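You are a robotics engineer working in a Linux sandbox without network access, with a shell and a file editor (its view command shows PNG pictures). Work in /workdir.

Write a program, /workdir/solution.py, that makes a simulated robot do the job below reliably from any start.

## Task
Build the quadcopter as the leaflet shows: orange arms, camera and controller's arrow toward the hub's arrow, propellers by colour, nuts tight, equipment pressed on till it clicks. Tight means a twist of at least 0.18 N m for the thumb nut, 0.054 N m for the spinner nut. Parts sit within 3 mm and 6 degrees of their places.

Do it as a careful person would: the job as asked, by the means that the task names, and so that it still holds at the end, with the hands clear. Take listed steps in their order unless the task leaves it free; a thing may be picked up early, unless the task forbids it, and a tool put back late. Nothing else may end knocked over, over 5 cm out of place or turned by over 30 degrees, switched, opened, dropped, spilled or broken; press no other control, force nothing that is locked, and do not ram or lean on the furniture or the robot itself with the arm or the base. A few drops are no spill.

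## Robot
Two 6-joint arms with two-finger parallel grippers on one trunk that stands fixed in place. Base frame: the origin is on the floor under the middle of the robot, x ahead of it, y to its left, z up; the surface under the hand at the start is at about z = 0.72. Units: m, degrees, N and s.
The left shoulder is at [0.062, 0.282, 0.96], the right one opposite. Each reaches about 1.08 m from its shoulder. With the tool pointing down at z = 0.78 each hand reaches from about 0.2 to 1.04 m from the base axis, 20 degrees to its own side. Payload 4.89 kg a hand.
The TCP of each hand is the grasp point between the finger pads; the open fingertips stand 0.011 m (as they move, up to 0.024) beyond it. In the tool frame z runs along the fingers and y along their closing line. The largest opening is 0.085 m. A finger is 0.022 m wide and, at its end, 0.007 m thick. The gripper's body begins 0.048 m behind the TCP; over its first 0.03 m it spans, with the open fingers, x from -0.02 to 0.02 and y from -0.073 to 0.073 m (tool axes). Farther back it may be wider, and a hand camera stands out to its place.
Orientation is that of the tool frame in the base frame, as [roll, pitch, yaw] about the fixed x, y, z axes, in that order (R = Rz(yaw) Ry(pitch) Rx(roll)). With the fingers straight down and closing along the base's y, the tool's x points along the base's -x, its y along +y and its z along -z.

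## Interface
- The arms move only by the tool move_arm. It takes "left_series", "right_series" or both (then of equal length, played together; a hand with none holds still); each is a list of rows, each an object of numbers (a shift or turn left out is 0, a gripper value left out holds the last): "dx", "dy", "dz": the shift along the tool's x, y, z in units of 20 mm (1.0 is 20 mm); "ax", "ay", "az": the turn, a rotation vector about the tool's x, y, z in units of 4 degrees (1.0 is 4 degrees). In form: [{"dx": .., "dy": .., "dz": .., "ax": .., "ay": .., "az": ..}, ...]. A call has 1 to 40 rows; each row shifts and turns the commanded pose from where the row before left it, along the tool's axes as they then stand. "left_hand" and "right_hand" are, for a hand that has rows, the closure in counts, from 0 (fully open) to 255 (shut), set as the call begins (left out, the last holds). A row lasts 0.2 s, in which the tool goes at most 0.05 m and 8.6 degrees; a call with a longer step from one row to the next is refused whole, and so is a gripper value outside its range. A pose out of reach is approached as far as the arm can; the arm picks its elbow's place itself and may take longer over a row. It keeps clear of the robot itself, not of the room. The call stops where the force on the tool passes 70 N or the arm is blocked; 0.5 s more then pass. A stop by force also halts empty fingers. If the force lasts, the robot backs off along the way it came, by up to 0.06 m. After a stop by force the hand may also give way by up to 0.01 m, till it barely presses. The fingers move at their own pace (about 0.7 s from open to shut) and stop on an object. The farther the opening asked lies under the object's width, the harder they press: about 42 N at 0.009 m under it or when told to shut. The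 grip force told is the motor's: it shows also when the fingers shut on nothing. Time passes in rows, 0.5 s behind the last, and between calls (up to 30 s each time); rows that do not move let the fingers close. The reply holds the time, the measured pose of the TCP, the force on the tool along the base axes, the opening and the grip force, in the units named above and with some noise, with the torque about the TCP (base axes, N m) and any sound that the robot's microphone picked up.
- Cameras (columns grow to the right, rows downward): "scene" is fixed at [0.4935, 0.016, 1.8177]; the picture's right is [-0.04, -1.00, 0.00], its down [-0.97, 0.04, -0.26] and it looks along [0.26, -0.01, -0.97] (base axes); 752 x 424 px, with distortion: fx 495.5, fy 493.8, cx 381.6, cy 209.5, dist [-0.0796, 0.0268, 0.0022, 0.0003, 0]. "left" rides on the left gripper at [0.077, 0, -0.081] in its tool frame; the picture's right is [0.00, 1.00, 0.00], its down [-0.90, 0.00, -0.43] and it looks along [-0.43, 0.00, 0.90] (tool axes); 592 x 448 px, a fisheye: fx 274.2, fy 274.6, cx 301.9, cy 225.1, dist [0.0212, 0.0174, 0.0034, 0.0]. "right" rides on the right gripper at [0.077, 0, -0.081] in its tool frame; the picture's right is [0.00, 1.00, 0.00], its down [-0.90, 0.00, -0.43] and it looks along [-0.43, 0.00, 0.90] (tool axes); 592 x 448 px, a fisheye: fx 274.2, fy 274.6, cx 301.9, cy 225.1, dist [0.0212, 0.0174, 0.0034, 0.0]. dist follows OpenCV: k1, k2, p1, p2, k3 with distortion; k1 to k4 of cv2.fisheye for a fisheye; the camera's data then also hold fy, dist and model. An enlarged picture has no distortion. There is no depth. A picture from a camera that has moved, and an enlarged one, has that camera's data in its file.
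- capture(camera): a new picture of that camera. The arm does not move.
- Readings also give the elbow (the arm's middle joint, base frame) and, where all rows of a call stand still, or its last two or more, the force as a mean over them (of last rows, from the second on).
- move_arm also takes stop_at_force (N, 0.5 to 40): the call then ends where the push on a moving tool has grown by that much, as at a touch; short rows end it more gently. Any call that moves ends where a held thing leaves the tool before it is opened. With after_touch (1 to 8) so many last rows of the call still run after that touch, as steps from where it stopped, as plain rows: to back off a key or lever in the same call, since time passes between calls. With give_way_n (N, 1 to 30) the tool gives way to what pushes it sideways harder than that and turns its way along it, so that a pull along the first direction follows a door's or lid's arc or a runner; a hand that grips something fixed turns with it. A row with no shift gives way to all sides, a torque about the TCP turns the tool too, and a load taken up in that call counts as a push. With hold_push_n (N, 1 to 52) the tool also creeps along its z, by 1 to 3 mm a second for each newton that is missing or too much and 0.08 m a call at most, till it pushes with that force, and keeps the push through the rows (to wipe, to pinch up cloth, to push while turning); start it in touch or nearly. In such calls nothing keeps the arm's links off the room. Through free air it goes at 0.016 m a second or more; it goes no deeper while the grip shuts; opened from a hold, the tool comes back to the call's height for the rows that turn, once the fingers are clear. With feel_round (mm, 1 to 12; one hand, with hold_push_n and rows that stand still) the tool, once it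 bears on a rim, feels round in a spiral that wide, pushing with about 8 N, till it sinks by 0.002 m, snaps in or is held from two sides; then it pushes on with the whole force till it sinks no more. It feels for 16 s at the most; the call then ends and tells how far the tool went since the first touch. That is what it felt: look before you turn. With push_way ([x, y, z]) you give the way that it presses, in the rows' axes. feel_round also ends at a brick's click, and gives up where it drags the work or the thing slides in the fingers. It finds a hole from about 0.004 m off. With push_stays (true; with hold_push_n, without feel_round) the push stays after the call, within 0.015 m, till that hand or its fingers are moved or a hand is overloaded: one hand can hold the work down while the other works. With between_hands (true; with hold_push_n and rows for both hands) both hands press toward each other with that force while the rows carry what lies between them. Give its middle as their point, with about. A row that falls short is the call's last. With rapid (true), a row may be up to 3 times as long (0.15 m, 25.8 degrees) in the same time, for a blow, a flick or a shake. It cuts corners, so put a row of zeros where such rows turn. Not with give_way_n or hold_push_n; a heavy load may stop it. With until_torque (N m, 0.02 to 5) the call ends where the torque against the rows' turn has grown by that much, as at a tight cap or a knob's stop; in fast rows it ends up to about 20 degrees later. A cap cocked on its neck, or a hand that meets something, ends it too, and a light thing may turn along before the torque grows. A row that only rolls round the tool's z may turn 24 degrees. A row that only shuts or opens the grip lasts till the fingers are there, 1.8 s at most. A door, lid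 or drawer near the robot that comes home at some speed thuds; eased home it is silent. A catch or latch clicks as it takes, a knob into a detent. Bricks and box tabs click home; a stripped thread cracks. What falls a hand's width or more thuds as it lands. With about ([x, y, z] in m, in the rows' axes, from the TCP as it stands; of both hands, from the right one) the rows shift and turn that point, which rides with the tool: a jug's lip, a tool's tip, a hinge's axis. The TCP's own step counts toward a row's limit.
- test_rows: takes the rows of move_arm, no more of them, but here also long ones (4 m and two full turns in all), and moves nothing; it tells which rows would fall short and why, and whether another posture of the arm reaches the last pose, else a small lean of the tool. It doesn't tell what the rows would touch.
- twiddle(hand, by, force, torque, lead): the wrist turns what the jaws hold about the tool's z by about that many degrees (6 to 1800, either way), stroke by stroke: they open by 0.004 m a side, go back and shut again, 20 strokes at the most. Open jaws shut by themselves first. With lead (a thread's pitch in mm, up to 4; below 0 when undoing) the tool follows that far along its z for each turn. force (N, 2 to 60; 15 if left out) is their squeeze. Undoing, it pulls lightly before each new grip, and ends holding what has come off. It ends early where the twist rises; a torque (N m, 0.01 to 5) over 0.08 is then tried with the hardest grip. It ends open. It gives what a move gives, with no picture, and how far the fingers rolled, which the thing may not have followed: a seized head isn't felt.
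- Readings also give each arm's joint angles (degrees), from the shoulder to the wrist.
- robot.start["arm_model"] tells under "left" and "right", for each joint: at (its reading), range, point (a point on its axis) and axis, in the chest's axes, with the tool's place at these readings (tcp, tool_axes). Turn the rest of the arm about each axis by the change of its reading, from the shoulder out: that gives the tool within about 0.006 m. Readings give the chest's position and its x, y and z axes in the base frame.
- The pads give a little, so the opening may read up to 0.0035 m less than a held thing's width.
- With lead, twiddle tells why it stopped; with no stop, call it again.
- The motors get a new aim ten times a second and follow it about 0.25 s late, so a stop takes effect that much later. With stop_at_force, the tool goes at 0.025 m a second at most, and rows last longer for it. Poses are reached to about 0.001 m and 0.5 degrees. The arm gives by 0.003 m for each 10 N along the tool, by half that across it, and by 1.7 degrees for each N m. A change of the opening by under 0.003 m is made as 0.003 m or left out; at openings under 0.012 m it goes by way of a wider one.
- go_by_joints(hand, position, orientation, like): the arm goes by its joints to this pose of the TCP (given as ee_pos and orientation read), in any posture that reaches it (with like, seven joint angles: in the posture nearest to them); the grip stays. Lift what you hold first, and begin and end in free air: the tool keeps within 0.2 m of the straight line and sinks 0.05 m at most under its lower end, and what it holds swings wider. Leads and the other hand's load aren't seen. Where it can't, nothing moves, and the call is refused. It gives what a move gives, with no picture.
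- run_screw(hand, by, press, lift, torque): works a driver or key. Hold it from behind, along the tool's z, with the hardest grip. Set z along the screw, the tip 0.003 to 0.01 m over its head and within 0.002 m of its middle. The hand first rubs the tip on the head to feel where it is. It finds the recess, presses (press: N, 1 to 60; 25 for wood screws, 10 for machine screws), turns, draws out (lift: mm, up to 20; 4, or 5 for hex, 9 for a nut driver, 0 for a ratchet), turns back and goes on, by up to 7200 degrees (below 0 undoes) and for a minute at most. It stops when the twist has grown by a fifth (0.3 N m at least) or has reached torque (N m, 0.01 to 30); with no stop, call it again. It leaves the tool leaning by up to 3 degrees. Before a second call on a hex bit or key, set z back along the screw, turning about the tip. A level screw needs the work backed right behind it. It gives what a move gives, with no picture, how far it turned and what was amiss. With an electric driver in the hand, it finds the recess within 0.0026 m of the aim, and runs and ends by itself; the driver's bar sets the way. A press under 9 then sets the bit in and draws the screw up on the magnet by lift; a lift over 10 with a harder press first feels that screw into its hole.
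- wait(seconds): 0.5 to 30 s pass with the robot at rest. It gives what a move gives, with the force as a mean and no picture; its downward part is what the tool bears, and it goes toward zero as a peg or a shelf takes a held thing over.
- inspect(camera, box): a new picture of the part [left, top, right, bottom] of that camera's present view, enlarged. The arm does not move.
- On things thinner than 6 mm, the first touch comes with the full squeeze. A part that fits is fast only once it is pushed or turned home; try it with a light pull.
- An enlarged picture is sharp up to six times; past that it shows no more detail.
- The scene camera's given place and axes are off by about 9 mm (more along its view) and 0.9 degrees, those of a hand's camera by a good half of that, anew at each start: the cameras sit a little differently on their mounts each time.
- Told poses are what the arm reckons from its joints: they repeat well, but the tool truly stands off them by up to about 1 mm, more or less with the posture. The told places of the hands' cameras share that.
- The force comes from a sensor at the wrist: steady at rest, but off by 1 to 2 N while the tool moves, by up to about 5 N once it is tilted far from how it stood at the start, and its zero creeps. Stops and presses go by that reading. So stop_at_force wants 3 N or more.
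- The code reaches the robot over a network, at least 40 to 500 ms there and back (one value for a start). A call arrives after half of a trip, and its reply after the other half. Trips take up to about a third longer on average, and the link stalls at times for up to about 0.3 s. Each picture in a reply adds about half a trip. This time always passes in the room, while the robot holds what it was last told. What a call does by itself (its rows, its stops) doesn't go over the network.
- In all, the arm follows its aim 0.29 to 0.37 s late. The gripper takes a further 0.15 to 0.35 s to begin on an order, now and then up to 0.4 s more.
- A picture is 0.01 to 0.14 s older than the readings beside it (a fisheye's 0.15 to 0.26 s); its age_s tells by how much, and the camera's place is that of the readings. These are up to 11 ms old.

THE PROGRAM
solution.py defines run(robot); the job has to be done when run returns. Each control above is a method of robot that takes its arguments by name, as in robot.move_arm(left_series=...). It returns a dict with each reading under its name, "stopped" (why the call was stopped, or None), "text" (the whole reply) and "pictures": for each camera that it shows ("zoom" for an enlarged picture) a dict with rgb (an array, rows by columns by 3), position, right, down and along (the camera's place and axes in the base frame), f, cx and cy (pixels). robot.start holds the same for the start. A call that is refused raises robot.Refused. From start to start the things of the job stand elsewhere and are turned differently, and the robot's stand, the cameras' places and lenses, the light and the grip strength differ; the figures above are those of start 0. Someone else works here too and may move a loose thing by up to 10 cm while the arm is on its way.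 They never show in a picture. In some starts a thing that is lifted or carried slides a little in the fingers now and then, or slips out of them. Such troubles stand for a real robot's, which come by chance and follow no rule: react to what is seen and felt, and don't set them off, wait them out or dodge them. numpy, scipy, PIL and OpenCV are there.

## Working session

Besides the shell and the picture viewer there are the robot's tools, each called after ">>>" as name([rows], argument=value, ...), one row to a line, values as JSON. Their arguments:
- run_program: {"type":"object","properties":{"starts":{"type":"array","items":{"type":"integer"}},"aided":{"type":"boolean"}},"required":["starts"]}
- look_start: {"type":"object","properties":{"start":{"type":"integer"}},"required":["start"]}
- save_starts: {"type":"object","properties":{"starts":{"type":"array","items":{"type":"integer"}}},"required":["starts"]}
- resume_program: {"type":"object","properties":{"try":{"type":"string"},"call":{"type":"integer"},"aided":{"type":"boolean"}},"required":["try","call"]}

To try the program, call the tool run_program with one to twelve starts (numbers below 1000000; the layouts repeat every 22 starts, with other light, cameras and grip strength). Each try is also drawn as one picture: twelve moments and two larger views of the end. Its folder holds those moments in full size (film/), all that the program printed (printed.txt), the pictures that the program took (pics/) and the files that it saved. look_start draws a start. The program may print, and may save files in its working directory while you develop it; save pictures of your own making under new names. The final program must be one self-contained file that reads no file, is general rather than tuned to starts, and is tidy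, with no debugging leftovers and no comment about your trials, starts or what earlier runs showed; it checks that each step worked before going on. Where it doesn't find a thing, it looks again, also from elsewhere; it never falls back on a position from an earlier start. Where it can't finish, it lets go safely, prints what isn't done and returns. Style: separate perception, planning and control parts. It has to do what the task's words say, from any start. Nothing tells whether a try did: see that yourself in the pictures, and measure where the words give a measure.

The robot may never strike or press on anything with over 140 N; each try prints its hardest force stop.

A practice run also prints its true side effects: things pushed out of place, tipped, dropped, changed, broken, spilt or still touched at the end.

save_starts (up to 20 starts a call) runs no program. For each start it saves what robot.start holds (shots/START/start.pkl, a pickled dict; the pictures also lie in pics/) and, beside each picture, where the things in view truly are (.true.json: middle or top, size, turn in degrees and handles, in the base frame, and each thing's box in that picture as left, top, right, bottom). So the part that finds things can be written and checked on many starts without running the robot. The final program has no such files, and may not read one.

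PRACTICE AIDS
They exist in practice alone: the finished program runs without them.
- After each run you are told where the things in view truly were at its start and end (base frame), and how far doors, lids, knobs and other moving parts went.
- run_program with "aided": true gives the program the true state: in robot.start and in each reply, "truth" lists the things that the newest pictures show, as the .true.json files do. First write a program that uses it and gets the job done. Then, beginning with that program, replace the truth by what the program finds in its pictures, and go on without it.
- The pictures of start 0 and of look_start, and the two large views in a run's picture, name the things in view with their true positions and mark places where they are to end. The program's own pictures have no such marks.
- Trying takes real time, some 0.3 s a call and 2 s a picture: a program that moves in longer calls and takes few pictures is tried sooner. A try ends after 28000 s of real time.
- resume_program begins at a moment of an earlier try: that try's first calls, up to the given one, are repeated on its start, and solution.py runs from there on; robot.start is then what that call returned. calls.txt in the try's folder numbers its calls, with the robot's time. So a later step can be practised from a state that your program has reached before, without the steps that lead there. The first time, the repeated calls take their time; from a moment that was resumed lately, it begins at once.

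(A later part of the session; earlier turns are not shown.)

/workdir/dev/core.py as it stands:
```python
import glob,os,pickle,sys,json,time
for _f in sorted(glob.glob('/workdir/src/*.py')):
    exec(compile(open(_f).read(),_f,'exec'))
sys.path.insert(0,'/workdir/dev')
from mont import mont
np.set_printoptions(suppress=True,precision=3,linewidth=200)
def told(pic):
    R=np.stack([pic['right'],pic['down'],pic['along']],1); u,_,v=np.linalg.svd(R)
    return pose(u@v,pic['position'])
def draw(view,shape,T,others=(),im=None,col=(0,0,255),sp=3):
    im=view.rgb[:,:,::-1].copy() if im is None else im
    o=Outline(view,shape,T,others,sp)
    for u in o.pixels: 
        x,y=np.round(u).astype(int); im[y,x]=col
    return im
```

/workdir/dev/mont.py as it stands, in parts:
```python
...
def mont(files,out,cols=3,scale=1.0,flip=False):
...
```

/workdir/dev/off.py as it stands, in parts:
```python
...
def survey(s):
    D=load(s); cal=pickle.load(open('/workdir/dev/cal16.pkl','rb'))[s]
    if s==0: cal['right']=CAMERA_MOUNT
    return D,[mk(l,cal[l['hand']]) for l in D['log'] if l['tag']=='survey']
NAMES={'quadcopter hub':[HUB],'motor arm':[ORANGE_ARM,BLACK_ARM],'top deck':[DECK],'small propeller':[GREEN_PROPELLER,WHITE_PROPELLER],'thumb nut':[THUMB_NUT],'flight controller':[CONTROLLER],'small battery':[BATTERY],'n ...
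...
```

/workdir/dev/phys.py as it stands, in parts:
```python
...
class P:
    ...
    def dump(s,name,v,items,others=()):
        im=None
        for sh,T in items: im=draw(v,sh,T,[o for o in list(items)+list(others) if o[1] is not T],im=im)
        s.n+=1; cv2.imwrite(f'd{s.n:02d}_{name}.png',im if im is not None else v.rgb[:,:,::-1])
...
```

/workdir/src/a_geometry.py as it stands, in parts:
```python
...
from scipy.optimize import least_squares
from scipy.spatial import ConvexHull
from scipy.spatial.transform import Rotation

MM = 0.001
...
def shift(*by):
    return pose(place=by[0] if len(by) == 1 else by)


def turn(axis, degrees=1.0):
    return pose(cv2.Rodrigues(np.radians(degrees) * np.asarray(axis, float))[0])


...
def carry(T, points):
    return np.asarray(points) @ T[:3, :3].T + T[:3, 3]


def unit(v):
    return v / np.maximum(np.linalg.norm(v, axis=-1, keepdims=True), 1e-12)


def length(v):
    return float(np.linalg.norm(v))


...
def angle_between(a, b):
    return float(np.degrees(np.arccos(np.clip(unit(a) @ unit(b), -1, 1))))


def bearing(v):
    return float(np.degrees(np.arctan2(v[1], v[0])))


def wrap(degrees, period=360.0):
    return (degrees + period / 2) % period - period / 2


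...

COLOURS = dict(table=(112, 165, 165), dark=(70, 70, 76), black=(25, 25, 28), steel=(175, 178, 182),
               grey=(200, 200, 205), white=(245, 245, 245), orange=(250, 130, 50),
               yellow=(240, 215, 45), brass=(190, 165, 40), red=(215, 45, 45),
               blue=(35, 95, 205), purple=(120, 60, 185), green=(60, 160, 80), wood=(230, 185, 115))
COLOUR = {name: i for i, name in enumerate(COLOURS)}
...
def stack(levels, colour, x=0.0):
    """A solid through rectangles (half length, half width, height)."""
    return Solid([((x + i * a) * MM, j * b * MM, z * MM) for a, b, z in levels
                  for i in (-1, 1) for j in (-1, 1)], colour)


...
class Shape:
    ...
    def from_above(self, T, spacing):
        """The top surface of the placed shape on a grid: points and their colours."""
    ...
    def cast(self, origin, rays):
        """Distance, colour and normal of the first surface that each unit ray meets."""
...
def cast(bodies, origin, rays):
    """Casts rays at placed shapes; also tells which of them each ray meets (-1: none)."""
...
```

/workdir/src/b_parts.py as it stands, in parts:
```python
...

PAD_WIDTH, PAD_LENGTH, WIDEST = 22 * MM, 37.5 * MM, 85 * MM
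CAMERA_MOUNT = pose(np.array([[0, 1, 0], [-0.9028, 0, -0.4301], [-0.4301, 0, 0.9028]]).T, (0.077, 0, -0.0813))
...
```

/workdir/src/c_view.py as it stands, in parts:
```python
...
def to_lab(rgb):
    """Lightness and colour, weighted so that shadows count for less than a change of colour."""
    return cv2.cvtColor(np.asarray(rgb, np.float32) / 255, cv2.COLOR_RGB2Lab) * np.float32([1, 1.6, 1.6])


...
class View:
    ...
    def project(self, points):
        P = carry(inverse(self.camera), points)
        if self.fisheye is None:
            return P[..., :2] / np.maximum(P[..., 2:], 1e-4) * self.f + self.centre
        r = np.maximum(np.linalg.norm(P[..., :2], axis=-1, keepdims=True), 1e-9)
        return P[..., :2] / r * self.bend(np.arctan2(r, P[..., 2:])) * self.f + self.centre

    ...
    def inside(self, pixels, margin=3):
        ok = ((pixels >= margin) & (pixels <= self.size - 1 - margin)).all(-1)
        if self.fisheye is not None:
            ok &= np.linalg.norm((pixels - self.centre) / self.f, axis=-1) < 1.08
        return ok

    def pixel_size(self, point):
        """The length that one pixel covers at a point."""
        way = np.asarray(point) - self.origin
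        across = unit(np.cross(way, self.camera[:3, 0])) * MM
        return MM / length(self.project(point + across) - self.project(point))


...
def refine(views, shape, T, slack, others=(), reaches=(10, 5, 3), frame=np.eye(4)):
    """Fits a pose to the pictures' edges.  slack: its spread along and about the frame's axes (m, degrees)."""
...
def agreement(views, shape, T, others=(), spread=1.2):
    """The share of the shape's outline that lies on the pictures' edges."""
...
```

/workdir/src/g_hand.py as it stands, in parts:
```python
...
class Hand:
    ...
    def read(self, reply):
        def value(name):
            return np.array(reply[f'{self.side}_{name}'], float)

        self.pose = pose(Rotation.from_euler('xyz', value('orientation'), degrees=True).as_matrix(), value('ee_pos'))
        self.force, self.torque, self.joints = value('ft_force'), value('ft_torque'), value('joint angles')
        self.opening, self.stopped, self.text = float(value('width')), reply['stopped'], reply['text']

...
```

```bash
cd /workdir; python - <<'E'
p='/workdir/src/a_geometry.py'; s=open(p).read()
s=s.replace("table=(112, 165, 165)","table=(133, 175, 175)")
open(p,'w').write(s)
E
cat > src/d_find.py <<'E'


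# ======================================================================================
# Perception: a map of the table and the things on it
# ======================================================================================

CELL = 2 * MM
CORNER, CELLS = np.array([0.2, -0.8]), (550, 800)
LEVELS = np.array([0, 6, 12, 20, 28, 44]) * MM
TINTS = dict(table=('table',), dark=('dark', 'black'), pale=('white', 'grey', 'steel'), orange=('orange', 'wood'),
             yellow=('yellow', 'brass'), red=('red',), blue=('blue',), purple=('purple',), green=('green',))
TINT = {name: i for i, name in enumerate(TINTS)}
TINT_OF = np.array([next(i for i, names in enumerate(TINTS.values()) if colour in names) for colour in COLOURS])


def cell_of(points):
    index = np.rint((np.asarray(points)[..., :2] - CORNER) / CELL).astype(int)
    return np.clip(index[..., 0], 0, CELLS[0] - 1), np.clip(index[..., 1], 0, CELLS[1] - 1)


def cell_points(mask, z=0.0):
    flat = np.argwhere(mask) * CELL + CORNER
    return np.c_[flat, np.full(len(flat), z)]


def disc(radius):
    cells = int(round(radius / CELL))
    return np.uint8(np.hypot(*np.mgrid[-cells:cells + 1, -cells:cells + 1]) <= cells + 0.3)


def grown(mask, radius):
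    return cv2.dilate(np.uint8(mask), disc(radius)) > 0


@functools.cache
def tint_table():
    """For each colour of a 64-step cube, how likely each tint is: lit or shaded, pure or blurred into the table."""
    cube = to_lab(np.mgrid[:64, :64, :64].reshape(3, 1, -1).T * 4 + 2)[:, 0] * np.float32([0.6, 1, 1])
    gaps = np.full((len(cube), len(TINTS)), np.inf, np.float32)
    for (name, rgb), tint in zip(COLOURS.items(), TINT_OF):
        lights = np.arange(0.5, 1.26, 0.08) if name == 'table' else (0.8, 0.9, 1.0, 1.15)
        for light, share, sheen in itertools.product(lights, (0.6, 0.8, 1.0), (0.0, 0.2)):
            seen = np.array(rgb) * (1 - sheen) + 255 * sheen * (name != 'table')
            mixed = (share * seen + (1 - share) * np.array(COLOURS['table'])) * light if name != 'table' else np.multiply(rgb, light)
            colour = to_lab([[np.minimum(mixed, 255)]])[0, 0] * np.float32([0.6, 1, 1])
            gaps[:, tint] = np.minimum(gaps[:, tint], ((cube - colour) ** 2).sum(1))
    likely = np.exp(-(gaps - gaps.min(1, keepdims=True)) / 30)
    return (likely / likely.sum(1, keepdims=True)).reshape(64, 64, 64, -1)


def unblocked(view):
    """Where the picture shows neither the hand, nor what it holds, nor the lens's dark rim."""
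    mask = np.uint8(view.inside(np.mgrid[:view.size[0], :view.size[1]].T))
    for shape, T in view.blockers:
        for solid in shape.solids:
            ends = carry(T, solid.points)[solid.ends]
            pixels = view.project(np.linspace(ends[:, 0], ends[:, 1], 6).reshape(-1, 3))
            cv2.fillConvexPoly(mask, cv2.convexHull(np.int32(np.clip(pixels, -2000, 2000))), 0)
    return cv2.erode(mask, np.ones((15, 15), np.uint8))


def tints_of(view, free):
    """Each pixel's tints, after setting the white balance by the table's colour."""
    rgb = np.float32(view.rgb)
    hue, saturation, value = cv2.split(cv2.cvtColor(rgb / 255, cv2.COLOR_RGB2HSV))
    table = (free > 0) & (abs(hue - 182) < 28) & (abs(saturation - 0.28) < 0.16) & (value > 0.3)
    if table.sum() > 500:
        rgb = rgb * np.float32(COLOURS['table']) / np.median(rgb[table], axis=0)
    index = np.uint8(np.minimum(rgb, 255)) // 4
    return tint_table()[index[..., 0], index[..., 1], index[..., 2]]


class Chart:
    """The pictures' tints, thrown on level planes over the table and averaged, near views counting most."""

    def __init__(self, views, table_z):
        self.views, self.table_z = views, table_z
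        self.tints = np.zeros((len(LEVELS),) + CELLS + (len(TINTS),), np.float32)
        weights = np.zeros((len(LEVELS),) + CELLS, np.float32)
        coarse = np.moveaxis(np.mgrid[2:CELLS[0]:5, 2:CELLS[1]:5], 0, -1) * CELL + CORNER
        for view in views:
            free = unblocked(view)
            tints = tints_of(view, free)
            for k, level in enumerate(LEVELS):
                points = np.dstack([coarse, np.full(coarse.shape[:2], table_z + level)])
                pixels = cv2.resize(np.float32(view.project(points)), CELLS[::-1])
                near = np.float32((0.3 / np.linalg.norm(points - view.origin, axis=2)) ** 8)
                weight = cv2.resize(near, CELLS[::-1]) * cv2.remap(free, pixels, None, cv2.INTER_NEAREST)
                self.tints[k] += cv2.remap(tints, pixels, None, cv2.INTER_LINEAR) * weight[..., None]
                weights[k] += weight
        self.tints /= weights[..., None] + 1e-9
        self.seen = weights[0] > 1e-4
E
cat > dev/t1.py <<'E'
from off import *
PAL=np.float32([(133,175,175),(0,0,0),(255,255,255),(255,140,0),(255,255,0),(255,0,0),(0,0,255),(160,0,255),(0,200,0)])
def pic(c,k): return np.uint8(c.tints[k]@PAL)[::-1,::-1,::-1]
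if __name__=='__main__':
    t=time.time(); tint_table(); print(time.time()-t); ims=[]
    for s in map(int,sys.argv[1:]):
        D,vs=survey(s); t=time.time(); c=Chart(vs,0.72); print(time.time()-t); ims+=[pic(c,1)]
    mont(ims,'/workdir/v/m.png',2)
E
cd dev; python t1.py 5 9 13 18
```

```text
3.1686620712280273Traceback (most recent call last):
  File "/workdir/dev/t1.py", line 7, in <module>
    D,vs=survey(s); t=time.time(); c=Chart(vs,0.72); print(time.time()-t); ims+=[pic(c,1)]
                                     ~~~~~^^^^^^^^^
  File "/workdir/src/d_find.py", line 82, in __init__
    free = unblocked(view)
  File "/workdir/src/d_find.py", line 58, in unblocked
    cv2.fillConvexPoly(mask, cv2.convexHull(np.int32(np.clip(pixels, -2000, 2000))), 0)
    ~~~~~~~~~~~~~~~~~~^^^^^^^^^^^^^^^^^^^^^^^^^^^^^^^^^^^^^^^^^^^^^^^^^^^^^^^^^^^^^^^^^
cv2.error: OpenCV(4.12.0) :-1: error: (-5:Bad argument) in function 'fillConvexPoly'
> Overload resolution failed:
>  - Layout of the output array img is incompatible with cv::Mat
>  - Expected Ptr<cv::UMat> for argument 'img'
```

View /workdir/v/m.png

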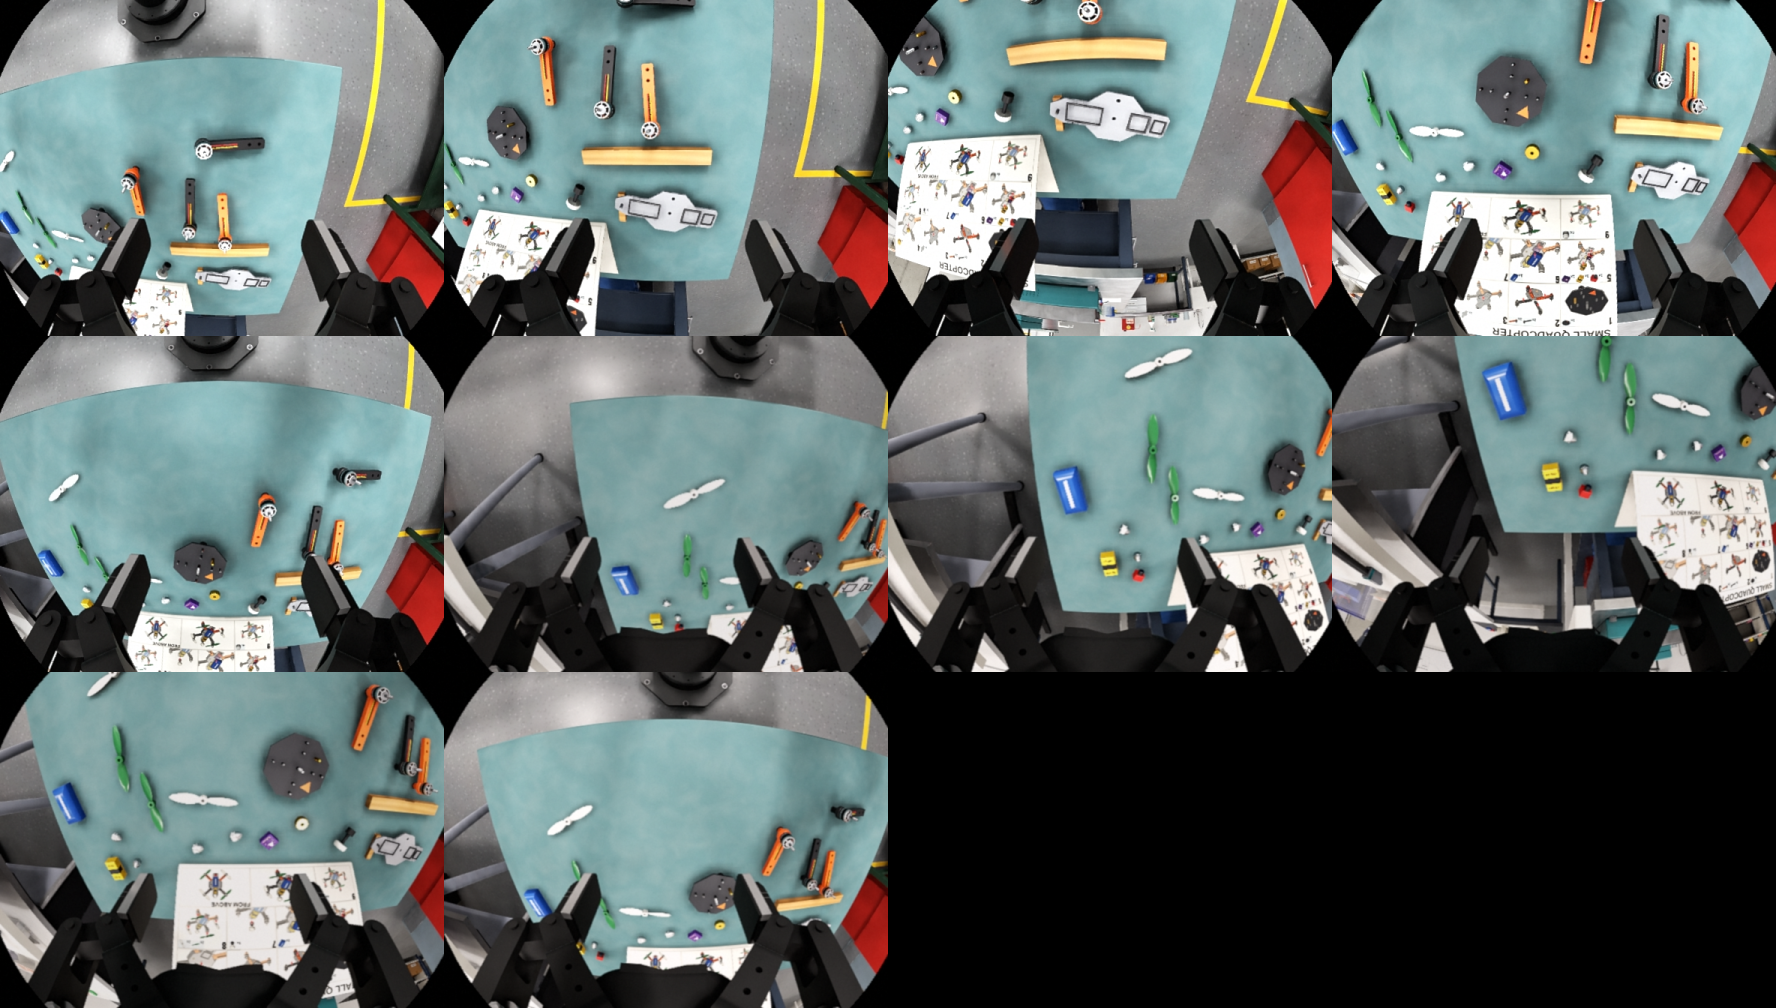

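```bash
cd /workdir; sed -i 's/mask = np.uint8(view.inside(np.mgrid\[:view.size\[0\], :view.size\[1\]\].T))/mask = view.inside(np.mgrid[:view.size[0], :view.size[1]].T).astype(np.uint8, order="C")/; s/order="C"/order='"'C'"'/' src/d_find.py; cd dev; python t1.py 5 9 13 18
```

```text
3.323870897293091
1.4412260055541992
1.2230839729309082
1.1581859588623047
1.168541669845581
```

View /workdir/v/m.png

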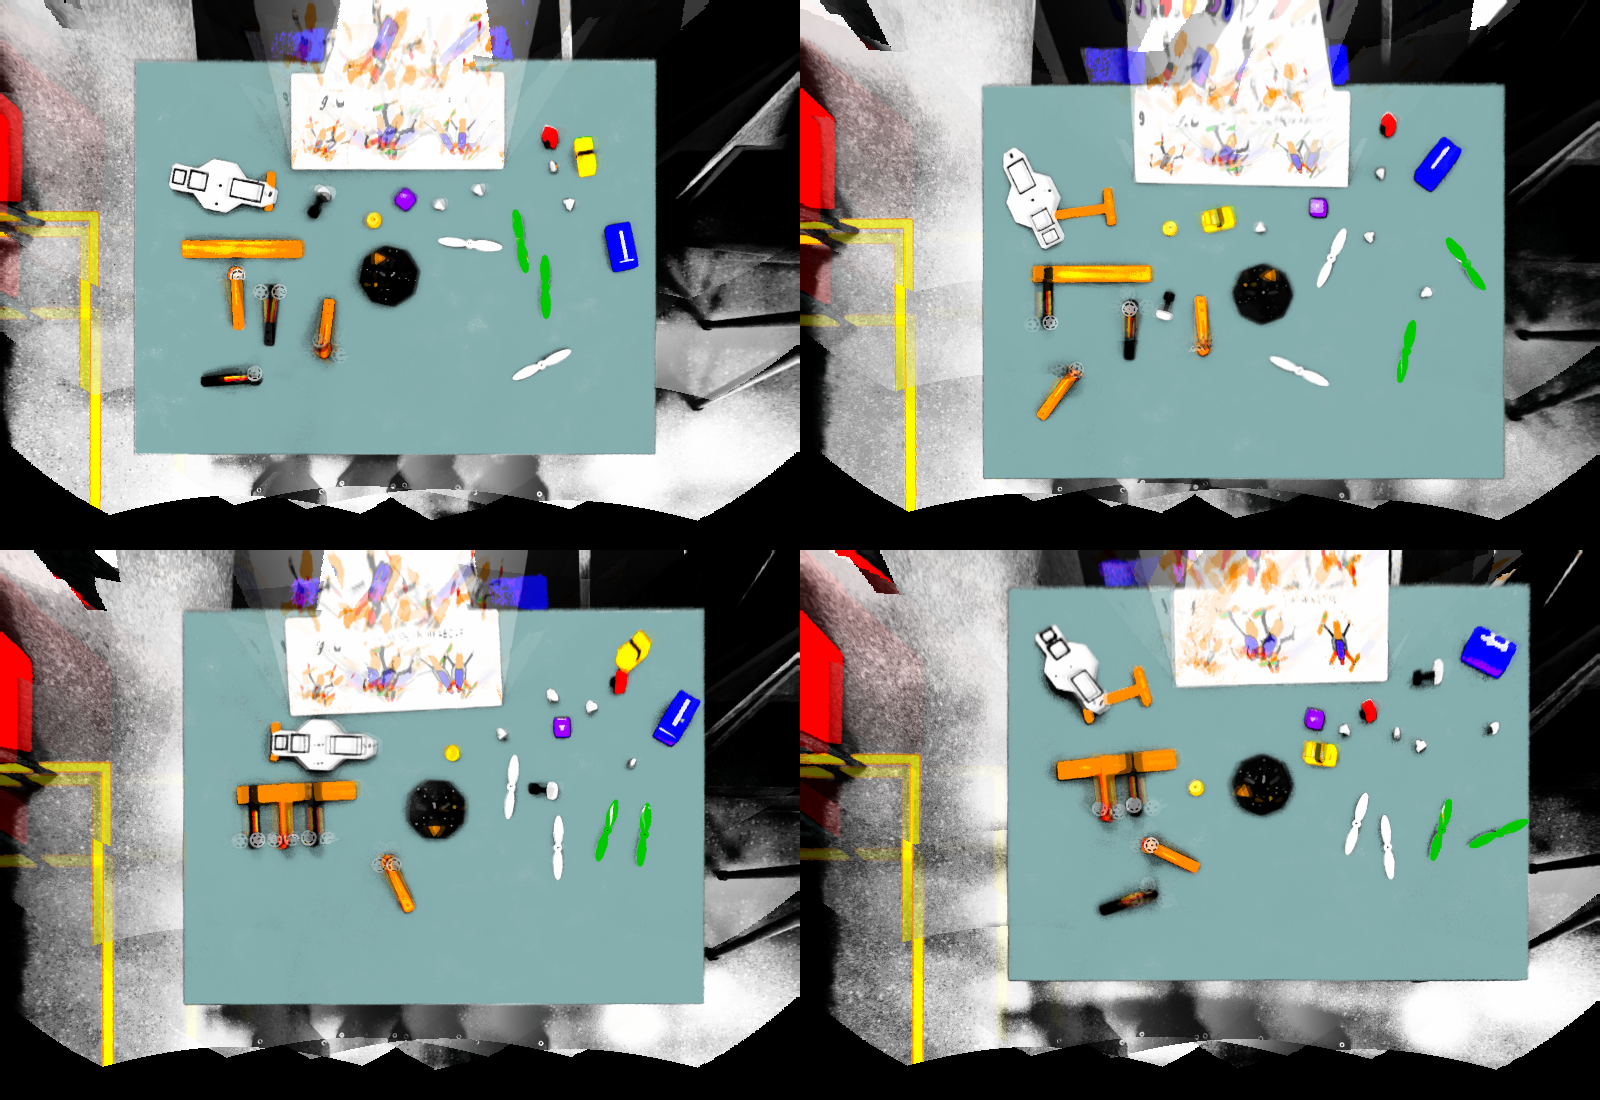

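```bash
cd /workdir; python - <<'E'
p='/workdir/src/d_find.py'; s=open(p).read()
s=s[:s.index("def unblocked(view):")]
s=s.replace('''        lights = np.arange(0.5, 1.26, 0.08) if name == 'table' else (0.8, 0.9, 1.0, 1.15)
        for light, share, sheen in itertools.product(lights, (0.6, 0.8, 1.0), (0.0, 0.2)):
            seen = np.array(rgb) * (1 - sheen) + 255 * sheen * (name != 'table')
            mixed = (share * seen + (1 - share) * np.array(COLOURS['table'])) * light if name != 'table' else np.multiply(rgb, light)
            colour = to_lab([[np.minimum(mixed, 255)]])[0, 0] * np.float32([0.6, 1, 1])
            gaps[:, tint] = np.minimum(gaps[:, tint], ((cube - colour) ** 2).sum(1))
''','''        looks = [np.multiply(rgb, light) for light in np.arange(0.5, 1.26, 0.08)] if name == 'table' else [
            light * (share * np.add(rgb, sheen * np.subtract(255, rgb)) + np.multiply(1 - share, COLOURS['table']))
            for light in (0.8, 0.9, 1.0, 1.15) for share in (0.6, 0.8, 1.0) for sheen in (0.0, 0.2)]
        for colour in to_lab([np.minimum(looks, 255)])[0] * weights:
            gaps[:, tint] = np.minimum(gaps[:, tint], ((cube - colour) ** 2).sum(1))
''').replace('''    cube = to_lab(np.mgrid[:64, :64, :64].reshape(3, 1, -1).T * 4 + 2)[:, 0] * np.float32([0.6, 1, 1])
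''','''    weights = np.float32([0.6, 1, 1])
    cube = to_lab(np.mgrid[:64, :64, :64].reshape(3, 1, -1).T * 4 + 2)[:, 0] * weights
''')
s+='''def uncovered(view, bodies, margin):
    """Where a picture shows none of the bodies, with a margin in pixels."""
    mask = view.inside(np.mgrid[:view.size[0], :view.size[1]].T).astype(np.uint8, order='C')
    for shape, T in bodies:
        for solid in shape.solids:
            ends = carry(T, solid.points)[solid.ends]
            pixels = view.project(np.linspace(ends[:, 0], ends[:, 1], 6).reshape(-1, 3))
            cv2.fillConvexPoly(mask, cv2.convexHull(np.int32(np.clip(pixels, -2000, 2000))), 0)
    return cv2.erode(mask, np.ones((2 * margin + 1,) * 2, np.uint8))


def tints_of(view, free):
    """Each pixel's tints, after setting the white balance by the table's colour."""
    rgb = np.float32(view.rgb)
    hue, saturation, value = cv2.split(cv2.cvtColor(rgb / 255, cv2.COLOR_RGB2HSV))
    table = (free > 0) & (abs(hue - 182) < 28) & (abs(saturation - 0.28) < 0.16) & (value > 0.3)
    if table.sum() > 500:
        rgb = rgb * np.float32(COLOURS['table']) / np.median(rgb[table], axis=0)
    index = np.uint8(np.minimum(rgb, 255)) // 4
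    return tint_table()[index[..., 0], index[..., 1], index[..., 2]]


class Chart:
    """The pictures' tints, thrown on level planes over the table and averaged, near views counting most.

    What the known bodies cover is left out.  bare marks where any picture shows the table itself.
    """

    def __init__(self, views, known=(), levels=LEVELS):
        self.views = views
        self.tints = np.zeros((len(levels),) + CELLS + (len(TINTS),), np.float32)
        self.bare, weights = np.zeros(CELLS, bool), np.zeros((len(levels),) + CELLS, np.float32)
        coarse = np.moveaxis(np.mgrid[2:CELLS[0]:5, 2:CELLS[1]:5], 0, -1) * CELL + CORNER
        for view in views:
            free = uncovered(view, view.blockers, 7) & uncovered(view, known, 2)
            tints = tints_of(view, free)
            for k, level in enumerate(levels):
                points = np.dstack([coarse, np.full(coarse.shape[:2], TABLE + level)])
                pixels = cv2.resize(np.float32(view.project(points)), CELLS[::-1])
                near = np.float32((0.3 / np.linalg.norm(points - view.origin, axis=2)) ** 8)
                weight = cv2.resize(near, CELLS[::-1]) * cv2.remap(free, pixels, None, cv2.INTER_NEAREST)
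                thrown = cv2.remap(tints, pixels, None, cv2.INTER_LINEAR)
                self.tints[k] += thrown * weight[..., None]
                weights[k] += weight
                if level == 0:
                    self.bare |= (weight > 1e-3) & (thrown[..., TINT['table']] > 0.9)
        self.tints *= ((weights > 1e-3) / (weights + 1e-9))[..., None]


def largest_patch(mask):
    labels, count = ndimage.label(mask)
    return labels == 1 + np.argmax(np.bincount(labels.ravel(), minlength=2)[1:]) if count else mask


def bounding_box(mask):
    """The corners of the smallest rectangle round a mask, in cells."""
    return cv2.boxPoints(cv2.minAreaRect(np.float32(np.argwhere(mask))))


def find_table(chart):
    top = largest_patch(ndimage.binary_opening(chart.tints[0, ..., TINT['table']] > 0.6, disc(8 * MM)))
    return cv2.fillConvexPoly(np.zeros(CELLS, np.uint8), np.int32(np.rint(bounding_box(top)[:, ::-1])), 1) > 0


def find_leaflet(chart, table):
    """The pose of the middle of the leaflet's front foot line, x pointing to its back; None if there is none."""
    foot = largest_patch(ndimage.binary_opening(table & ~chart.bare, disc(58 * MM)))
    if not foot.any():
        return None
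    foot = ndimage.binary_opening(table & ~chart.bare, disc(30 * MM)) & grown(foot, 24 * MM)
    corners = bounding_box(foot) * CELL + CORNER
    sides = [(corners[k - 1], corners[k]) for k in range(4)]
    a, b = min(sides, key=lambda side: length(side[0] + side[1]))
    inward = unit(corners.mean(0) - (a + b) / 2)
    return shift(*(a + b) / 2, TABLE) @ turn(Z, bearing(inward))


class Stencil:
    """How a shape that rests in a certain way looks from above: tinted points, and a rim of table round them."""

    def __init__(self, shape, rest):
        self.rest = rest
        spacing = np.clip(shape.radius / 22, 1.5 * MM, 4 * MM)
        points, colours = shape.from_above(rest, spacing)
        tints = np.where(colours == COLOUR['steel'], len(TINTS), TINT_OF[colours])
        counts = np.bincount(tints)
        self.main = counts.argmax()
        weights = counts[tints] ** -0.4
        self.radius = np.linalg.norm(points[:, :2], axis=1).max()
        grid = np.mgrid[-40:41, -40:41].reshape(2, -1).T * (self.radius + 12 * MM) / 40
        gap = cKDTree(points[:, :2]).query(grid)[0]
        rim = grid[(gap > 7 * MM) & (gap < 10 * MM)]
        chosen = np.random.default_rng(0).choice(len(points), 170, p=weights / weights.sum())
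        rim = rim[np.random.default_rng(0).choice(len(rim), 50)]
        self.points = np.vstack([points[chosen, :2], rim])
        levels = abs(np.r_[points[chosen, 2], np.full(len(rim), np.median(points[:, 2]))][:, None] - LEVELS).argmin(1)
        self.layers = levels * (len(TINTS) + 1) + np.r_[tints[chosen], np.full(len(rim), TINT['table'])]

    def match(self, layers, middles, yaws):
        """Scores for each middle (rows) and yaw (columns)."""
        rows, columns = cell_of(middles)
        scores = []
        for yaw in yaws:
            steps = np.rint(self.points @ turn(Z, yaw)[:2, :2].T / CELL).astype(int)
            offsets = (self.layers * CELLS[0] + steps[:, 0]) * CELLS[1] + steps[:, 1]
            scores.append(layers.take((rows * CELLS[1] + columns)[:, None] + offsets, mode='clip').mean(1))
        return np.stack(scores, 1)


@functools.cache
def stencils(kind):
    return [Stencil(kind.shape, rest) for rest in (*kind.propped, *kind.rests)]


def is_upright(T, limit=15.0):
    return angle_between(T[:3, 2], Z) < limit


def slack_of(kind, across=3 * MM, yaw=4.0):
    """How far a fit may stray: parts that lean on a batten or holder are free in height and tilt as well."""
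    return (across, across, 2 * MM, 2.5, 2.5, yaw) if kind.propped else (across, across, 0.4 * MM, 0.4, 0.4, yaw)


def nearest_views(views, point, count=3):
    """The views that show a point largest."""
    def shows(view):
        way = unit(point - view.origin)[None]
        return view.inside(view.project(point), 12) and cast(view.blockers, view.origin, way)[3][0] < 0

    return sorted(filter(shows, views), key=lambda view: view.pixel_size(point))[:count]


class Finder:
    """Finds things in a chart one after another; each takes the cells that it covers."""

    def __init__(self, chart, area):
        self.views, self.area, self.found = chart.views, area.copy(), []
        steel = chart.tints[..., TINT['pale']] + 0.7 * chart.tints[..., TINT['dark']]
        self.layers = np.moveaxis(np.concatenate([chart.tints, steel[..., None]], -1), -1, 1).copy()
        self.layers[:, 1:] *= grown(area, 40 * MM)

    def guesses(self, kind):
        """Scored poses: the best of each way to rest, and the best that faces another way."""
        for stencil in stencils(kind):
            likely = grown(self.layers[1:, stencil.main].max(0) > 0.4, 4 * MM) & self.area
            stride = 1 if stencil.radius < 20 * MM else 2
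            likely[np.arange(CELLS[0]) % stride > 0] = likely[:, np.arange(CELLS[1]) % stride > 0] = False
            middles = cell_points(likely, TABLE)
            if len(middles):
                step = min(np.degrees(2 * stride * CELL / stencil.radius), 15)
                yaws = np.zeros(1) if is_upright(stencil.rest) and not kind.fold else np.arange(0, 360, step)
                scores = stencil.match(self.layers.ravel(), middles, yaws)
                scores -= 0.0 if is_upright(stencil.rest) or not kind.fold and stencil.rest[2, 2] > -0.5 else 0.07
                for _ in range(1 + (len(yaws) > 1)):
                    i, j = np.unravel_index(scores.argmax(), scores.shape)
                    yield scores[i, j], shift(middles[i]) @ turn(Z, yaws[j]) @ stencil.rest
                    scores[:, abs(wrap(yaws - yaws[j], 360 / max(kind.fold, 1))) < 30] = -1

    def find(self, kind, least=0.42):
        guesses = sorted(self.guesses(kind), key=lambda guess: -guess[0])
        fits = []
        for score, T in guesses[:3]:
            if score > max(least, guesses[0][0] - 0.06):
                views = nearest_views(self.views, carry(T, kind.shape.middle))
                T = refine(views, kind.shape, T, slack_of(kind, 2 * MM, 5.0), self.found, (4, 3, 2))
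                fits.append((score + 0.5 * agreement(views, kind.shape, T, self.found), score, T))
        if not fits:
            return None
        self.last = max(fits, key=lambda fit: fit[0])[:2]
        return self.take(kind.shape, max(fits, key=lambda fit: fit[0])[2])

    def take(self, shape, T):
        covered = footprint(shape, T)
        self.area &= ~grown(covered, 5 * MM)
        self.layers[:, 1:, covered] *= 0.3
        self.found.append((shape, T))
        return T


def footprint(shape, T):
    covered = np.zeros(CELLS, bool)
    covered[cell_of(shape.from_above(T, CELL)[0])] = True
    return covered


def leftovers(views, known, table):
    """The height of what stands on the table besides the known bodies: wooden rests, and anything unknown."""
    tints = Chart(views, known, LEVELS[2:3]).tints[0]
    wood = tints[..., TINT['orange']] + tints[..., TINT['yellow']] > 0.5
    wood = ndimage.binary_opening(wood & table, disc(2 * MM))
    other = (tints[..., 1:].sum(2) > 0.7) & ~grown(wood | ~table, 8 * MM)
    broad = grown(ndimage.binary_opening(wood, disc(12 * MM)), 60 * MM)
    return np.maximum(wood * np.where(broad, 19 * MM, 12 * MM), ndimage.binary_opening(other, disc(6 * MM)) * 30 * MM)
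'''
open(p,'w').write(s)
p='/workdir/src/a_geometry.py'; s=open(p).read()
s=s.replace("import ConvexHull\n","import ConvexHull, cKDTree\n")
open(p,'w').write(s)
p='/workdir/src/b_parts.py'; s=open(p).read()
s=s.replace('''PAD_WIDTH, PAD''','''LEAFLET = Shape([stack([(98, 212, 0), (3, 212, 285)], 'white', 98)])
PAD_WIDTH, PAD''')
open(p,'w').write(s)
E
cat > dev/t2.py <<'E'
from off import *
from t1 import pic
ORDER=sorted([s.kind for s in STEPS],key=lambda k:-len(k.shape.from_above(np.eye(4),CELL)[0]))
ims=[]; out={}
for s in map(int,sys.argv[1:]):
    D,vs=survey(s); t0=time.time(); c=Chart(vs); tab=find_table(c); L=find_leaflet(c,tab)
    F=Finder(c,tab); F.take(LEAFLET,L); F.layers[:,1:,footprint(LEAFLET,L)]=0; line=[]; th=[]
    for k in ORDER:
        T=F.find(k)
        if T is None: line.append(f'MISSING {k.name}'); continue
        th.append((k.name,T))
        m=carry(T,k.shape.middle); tr=[t for t in D['truth'] if k in NAMES[t['name']]]
        tilt=angle_between(T[:3,2],Z)
        if tr:
            t=min(tr,key=lambda t:length(m-t['centre'])); e=length(m-t['centre'])*1000
            dy=wrap(bearing(T[:3,0])-t['yaw']+(0 if 'arm' in t['name'] or 'prop' in t['name'] else 90),360/k.fold) if k.fold else 0
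            if e>2.5 or abs(dy)>2.5 or abs(tilt-t['tilt'])>2 or F.last[1]<0.6: line.append('%s e%.1f y%.0f t%.0f/%d s%.2f'%(k.name,e,dy,tilt,t['tilt'],F.last[1]))
        else: line.append('%s (%.2f,%.2f) t%.0f s%.2f'%(k.name[:4],m[0],m[1],tilt,F.last[1]))
    H=leftovers(vs,F.found,tab); out[s]=dict(things=th,table=tab,leaflet=L,left=H)
    print(s,'t%.0f'%(time.time()-t0),L[:2,3],round(bearing(L[:3,0]),1),'; '.join(line))
    im=np.uint8(pic(c,1)[::-1,::-1]).copy()
    for sh,T in F.found:
        f=footprint(sh,T); im[f&~ndimage.binary_erosion(f)]=(255,0,255)
    im[H>0.005]=(0,80,120); im[H>0.015]=(0,40,60); im[H>0.025]=(255,255,0); im[tab&~ndimage.binary_erosion(tab)]=(0,255,0)
    ims.append(im[::-1,::-1][40:520,80:740])
mont(ims[:6],'/workdir/v/m.png',3)
if len(out)>8: pickle.dump(out,open('found16.pkl','wb'))
E
cd dev; python t2.py 5 9 13 18 0 1 8 10 11 12 15
```

```text
5 t20 [0.96  0.004] 0.7 canopy e6.9 y1 t0/0 s0.89; thumb nut e434.5 y0 t90/0 s0.89; camera e1.9 y-4 t180/0 s0.83; spin (0.92,-0.16) t90 s0.94; spin (0.89,-0.08) t90 s0.93; spin (0.89,-0.34) t0 s0.94; spin (0.96,-0.31) t0 s0.84
9 t17 [ 0.928 -0.087] 0.0 top deck e1.8 y-0 t6/9 s0.79; orange arm e1.6 y0 t11/11 s0.58; controller e1.4 y-3 t0/0 s0.67; thumb nut e218.9 y0 t90/0 s0.70; camera e9.2 y102 t90/0 s0.80; spin (0.71,-0.45) t90 s0.91; spin (0.82,-0.34) t0 s0.93; spin (0.84,-0.12) t90 s0.88; spin (0.95,-0.36) t90 s0.85
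13 t17 [0.934 0.005] 2.2 canopy e3.5 y-0 t0/0 s0.87; orange arm e1.6 y-0 t12/11 s0.58; black arm e754.6 y164 t90/11 s0.65; controller e2.9 y-86 t0/0 s0.84; mast e4.2 y0 t83/83 s0.89; thumb nut e375.1 y0 t90/0 s0.85; camera e3.4 y14 t0/0 s0.84; spin (1.00,-0.31) t90 s0.94; spin (0.98,-0.38) t90 s0.94; spin (0.92,-0.21) t0 s0.89; spin (1.13,0.22) t0 s0.83
18 t17 [ 1.033 -0.165] 1.0 top deck e3.4 y0 t5/5 s0.73; orange arm e0.8 y-0 t1/0 s0.60; mast e7.5 y0 t83/83 s0.90; camera e0.6 y-5 t180/0 s0.85; spin (0.93,-0.29) t90 s0.91; spin (0.90,-0.44) t90 s0.92; spin (0.94,-0.58) t90 s0.90; spin (0.93,-0.39) t0 s0.85
0 t21 [ 1.038 -0.039] 0.0 canopy e7.3 y-5 t0/0 s0.77; orange arm e1.5 y0 t11/11 s0.56; green propeller e11.3 y-1 t0/0 s0.90; green propeller e11.2 y-1 t0/0 s0.89; white propeller e11.0 y3 t0/0 s0.88; white propeller e517.0 y-14 t112/0 s0.76; battery e11.8 y-5 t0/0 s0.79; controller e6.9 y9 t0/0 s0.73; mast e9.8 y0 t83/83 s0.83; thumb nut e1.8 y0 t0/0 s0.57; camera e16.4 y3 t90/0 s0.76; spin (0.95,-0.33) t90 s0.86; spin (1.14,-0.33) t0 s0.83; spin (1.05,-0.31) t90 s0.83; spin (1.23,0.45) t90 s0.81
1 t19 [ 1.022 -0.031] -3.7 top deck e3.7 y-0 t6/9 s0.77; canopy e4.2 y-0 t0/0 s0.88; orange arm e1.5 y0 t12/11 s0.58; black arm e2.7 y-0 t11/11 s0.74; orange arm e2.9 y-1 t11/11 s0.58; black arm e2.7 y-0 t11/11 s0.72; controller e1.5 y-92 t179/0 s0.86; thumb nut e2.3 y0 t180/0 s0.88; camera e13.8 y-44 t90/0 s0.83; spin (0.99,-0.39) t90 s0.96; spin (0.90,-0.47) t0 s0.91; spin (0.95,-0.45) t0 s0.88; spin (0.46,-0.61) t90 s0.83
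8 t17 [0.964 0.054] 0.0 controller e2.5 y7 t0/0 s0.72; mast e3.9 y0 t83/83 s0.84; camera e1.7 y-5 t0/0 s0.79; spin (0.88,-0.38) t0 s0.94; spin (0.88,-0.16) t0 s0.87; spin (0.94,-0.06) t90 s0.87; spin (1.18,0.47) t90 s0.82
10 t20 [ 0.932 -0.039] 0.0 orange arm e0.5 y0 t11/11 s0.58; controller e2.0 y4 t0/0 s0.84; mast e4.2 y0 t83/83 s0.89; thumb nut e1.3 y0 t0/0 s0.57; camera e2.9 y2 t0/0 s0.90; spin (0.78,-0.35) t0 s0.96; spin (0.86,-0.21) t90 s0.90; spin (0.87,-0.46) t90 s0.89; spin (0.88,-0.16) t0 s0.83
11 t19 [ 0.994 -0.009] 0.0 top deck e6.2 y-0 t5/4 s0.80; canopy e9.0 y-0 t0/0 s0.85; orange arm e2.2 y-0 t11/11 s0.59; black arm e789.2 y112 t90/11 s0.65; mast e7.0 y0 t83/83 s0.85; thumb nut e3.6 y0 t180/0 s0.74; camera e2.7 y3 t0/0 s0.91; spin (0.90,-0.41) t90 s0.94; spin (0.84,-0.16) t0 s0.93; spin (0.89,-0.10) t90 s0.88; spin (0.74,0.42) t0 s0.83
12 t18 [ 1.038 -0.091] 0.0 top deck e3.8 y0 t1/2 s0.76; orange arm e1.0 y0 t11/11 s0.58; controller e1.6 y-4 t179/0 s0.80; mast e293.1 y0 t0/83 s0.84; thumb nut e1.2 y0 t180/0 s0.68; camera e1.4 y-9 t0/0 s0.84; spin (0.91,-0.38) t0 s0.93; spin (0.92,-0.44) t0 s0.89; spin (0.96,-0.30) t0 s0.85; spin (0.91,-0.22) t0 s0.83
15 t22 [ 1.034 -0.16 ] 0.0 top deck e4.5 y1 t0/0 s0.78; orange arm e8.1 y-2 t1/11 s0.63; orange arm e1.0 y0 t1/0 s0.56; black arm e712.7 y-101 t90/11 s0.64; controller e0.9 y5 t0/0 s0.87; thumb nut e481.0 y0 t90/0 s0.71; camera e11.8 y-24 t90/0 s0.84; spin (0.91,-0.58) t90 s0.93; spin (0.88,-0.30) t90 s0.90; spin (1.01,-0.44) t90 s0.86; spin (0.46,-0.66) t90 s0.85
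```

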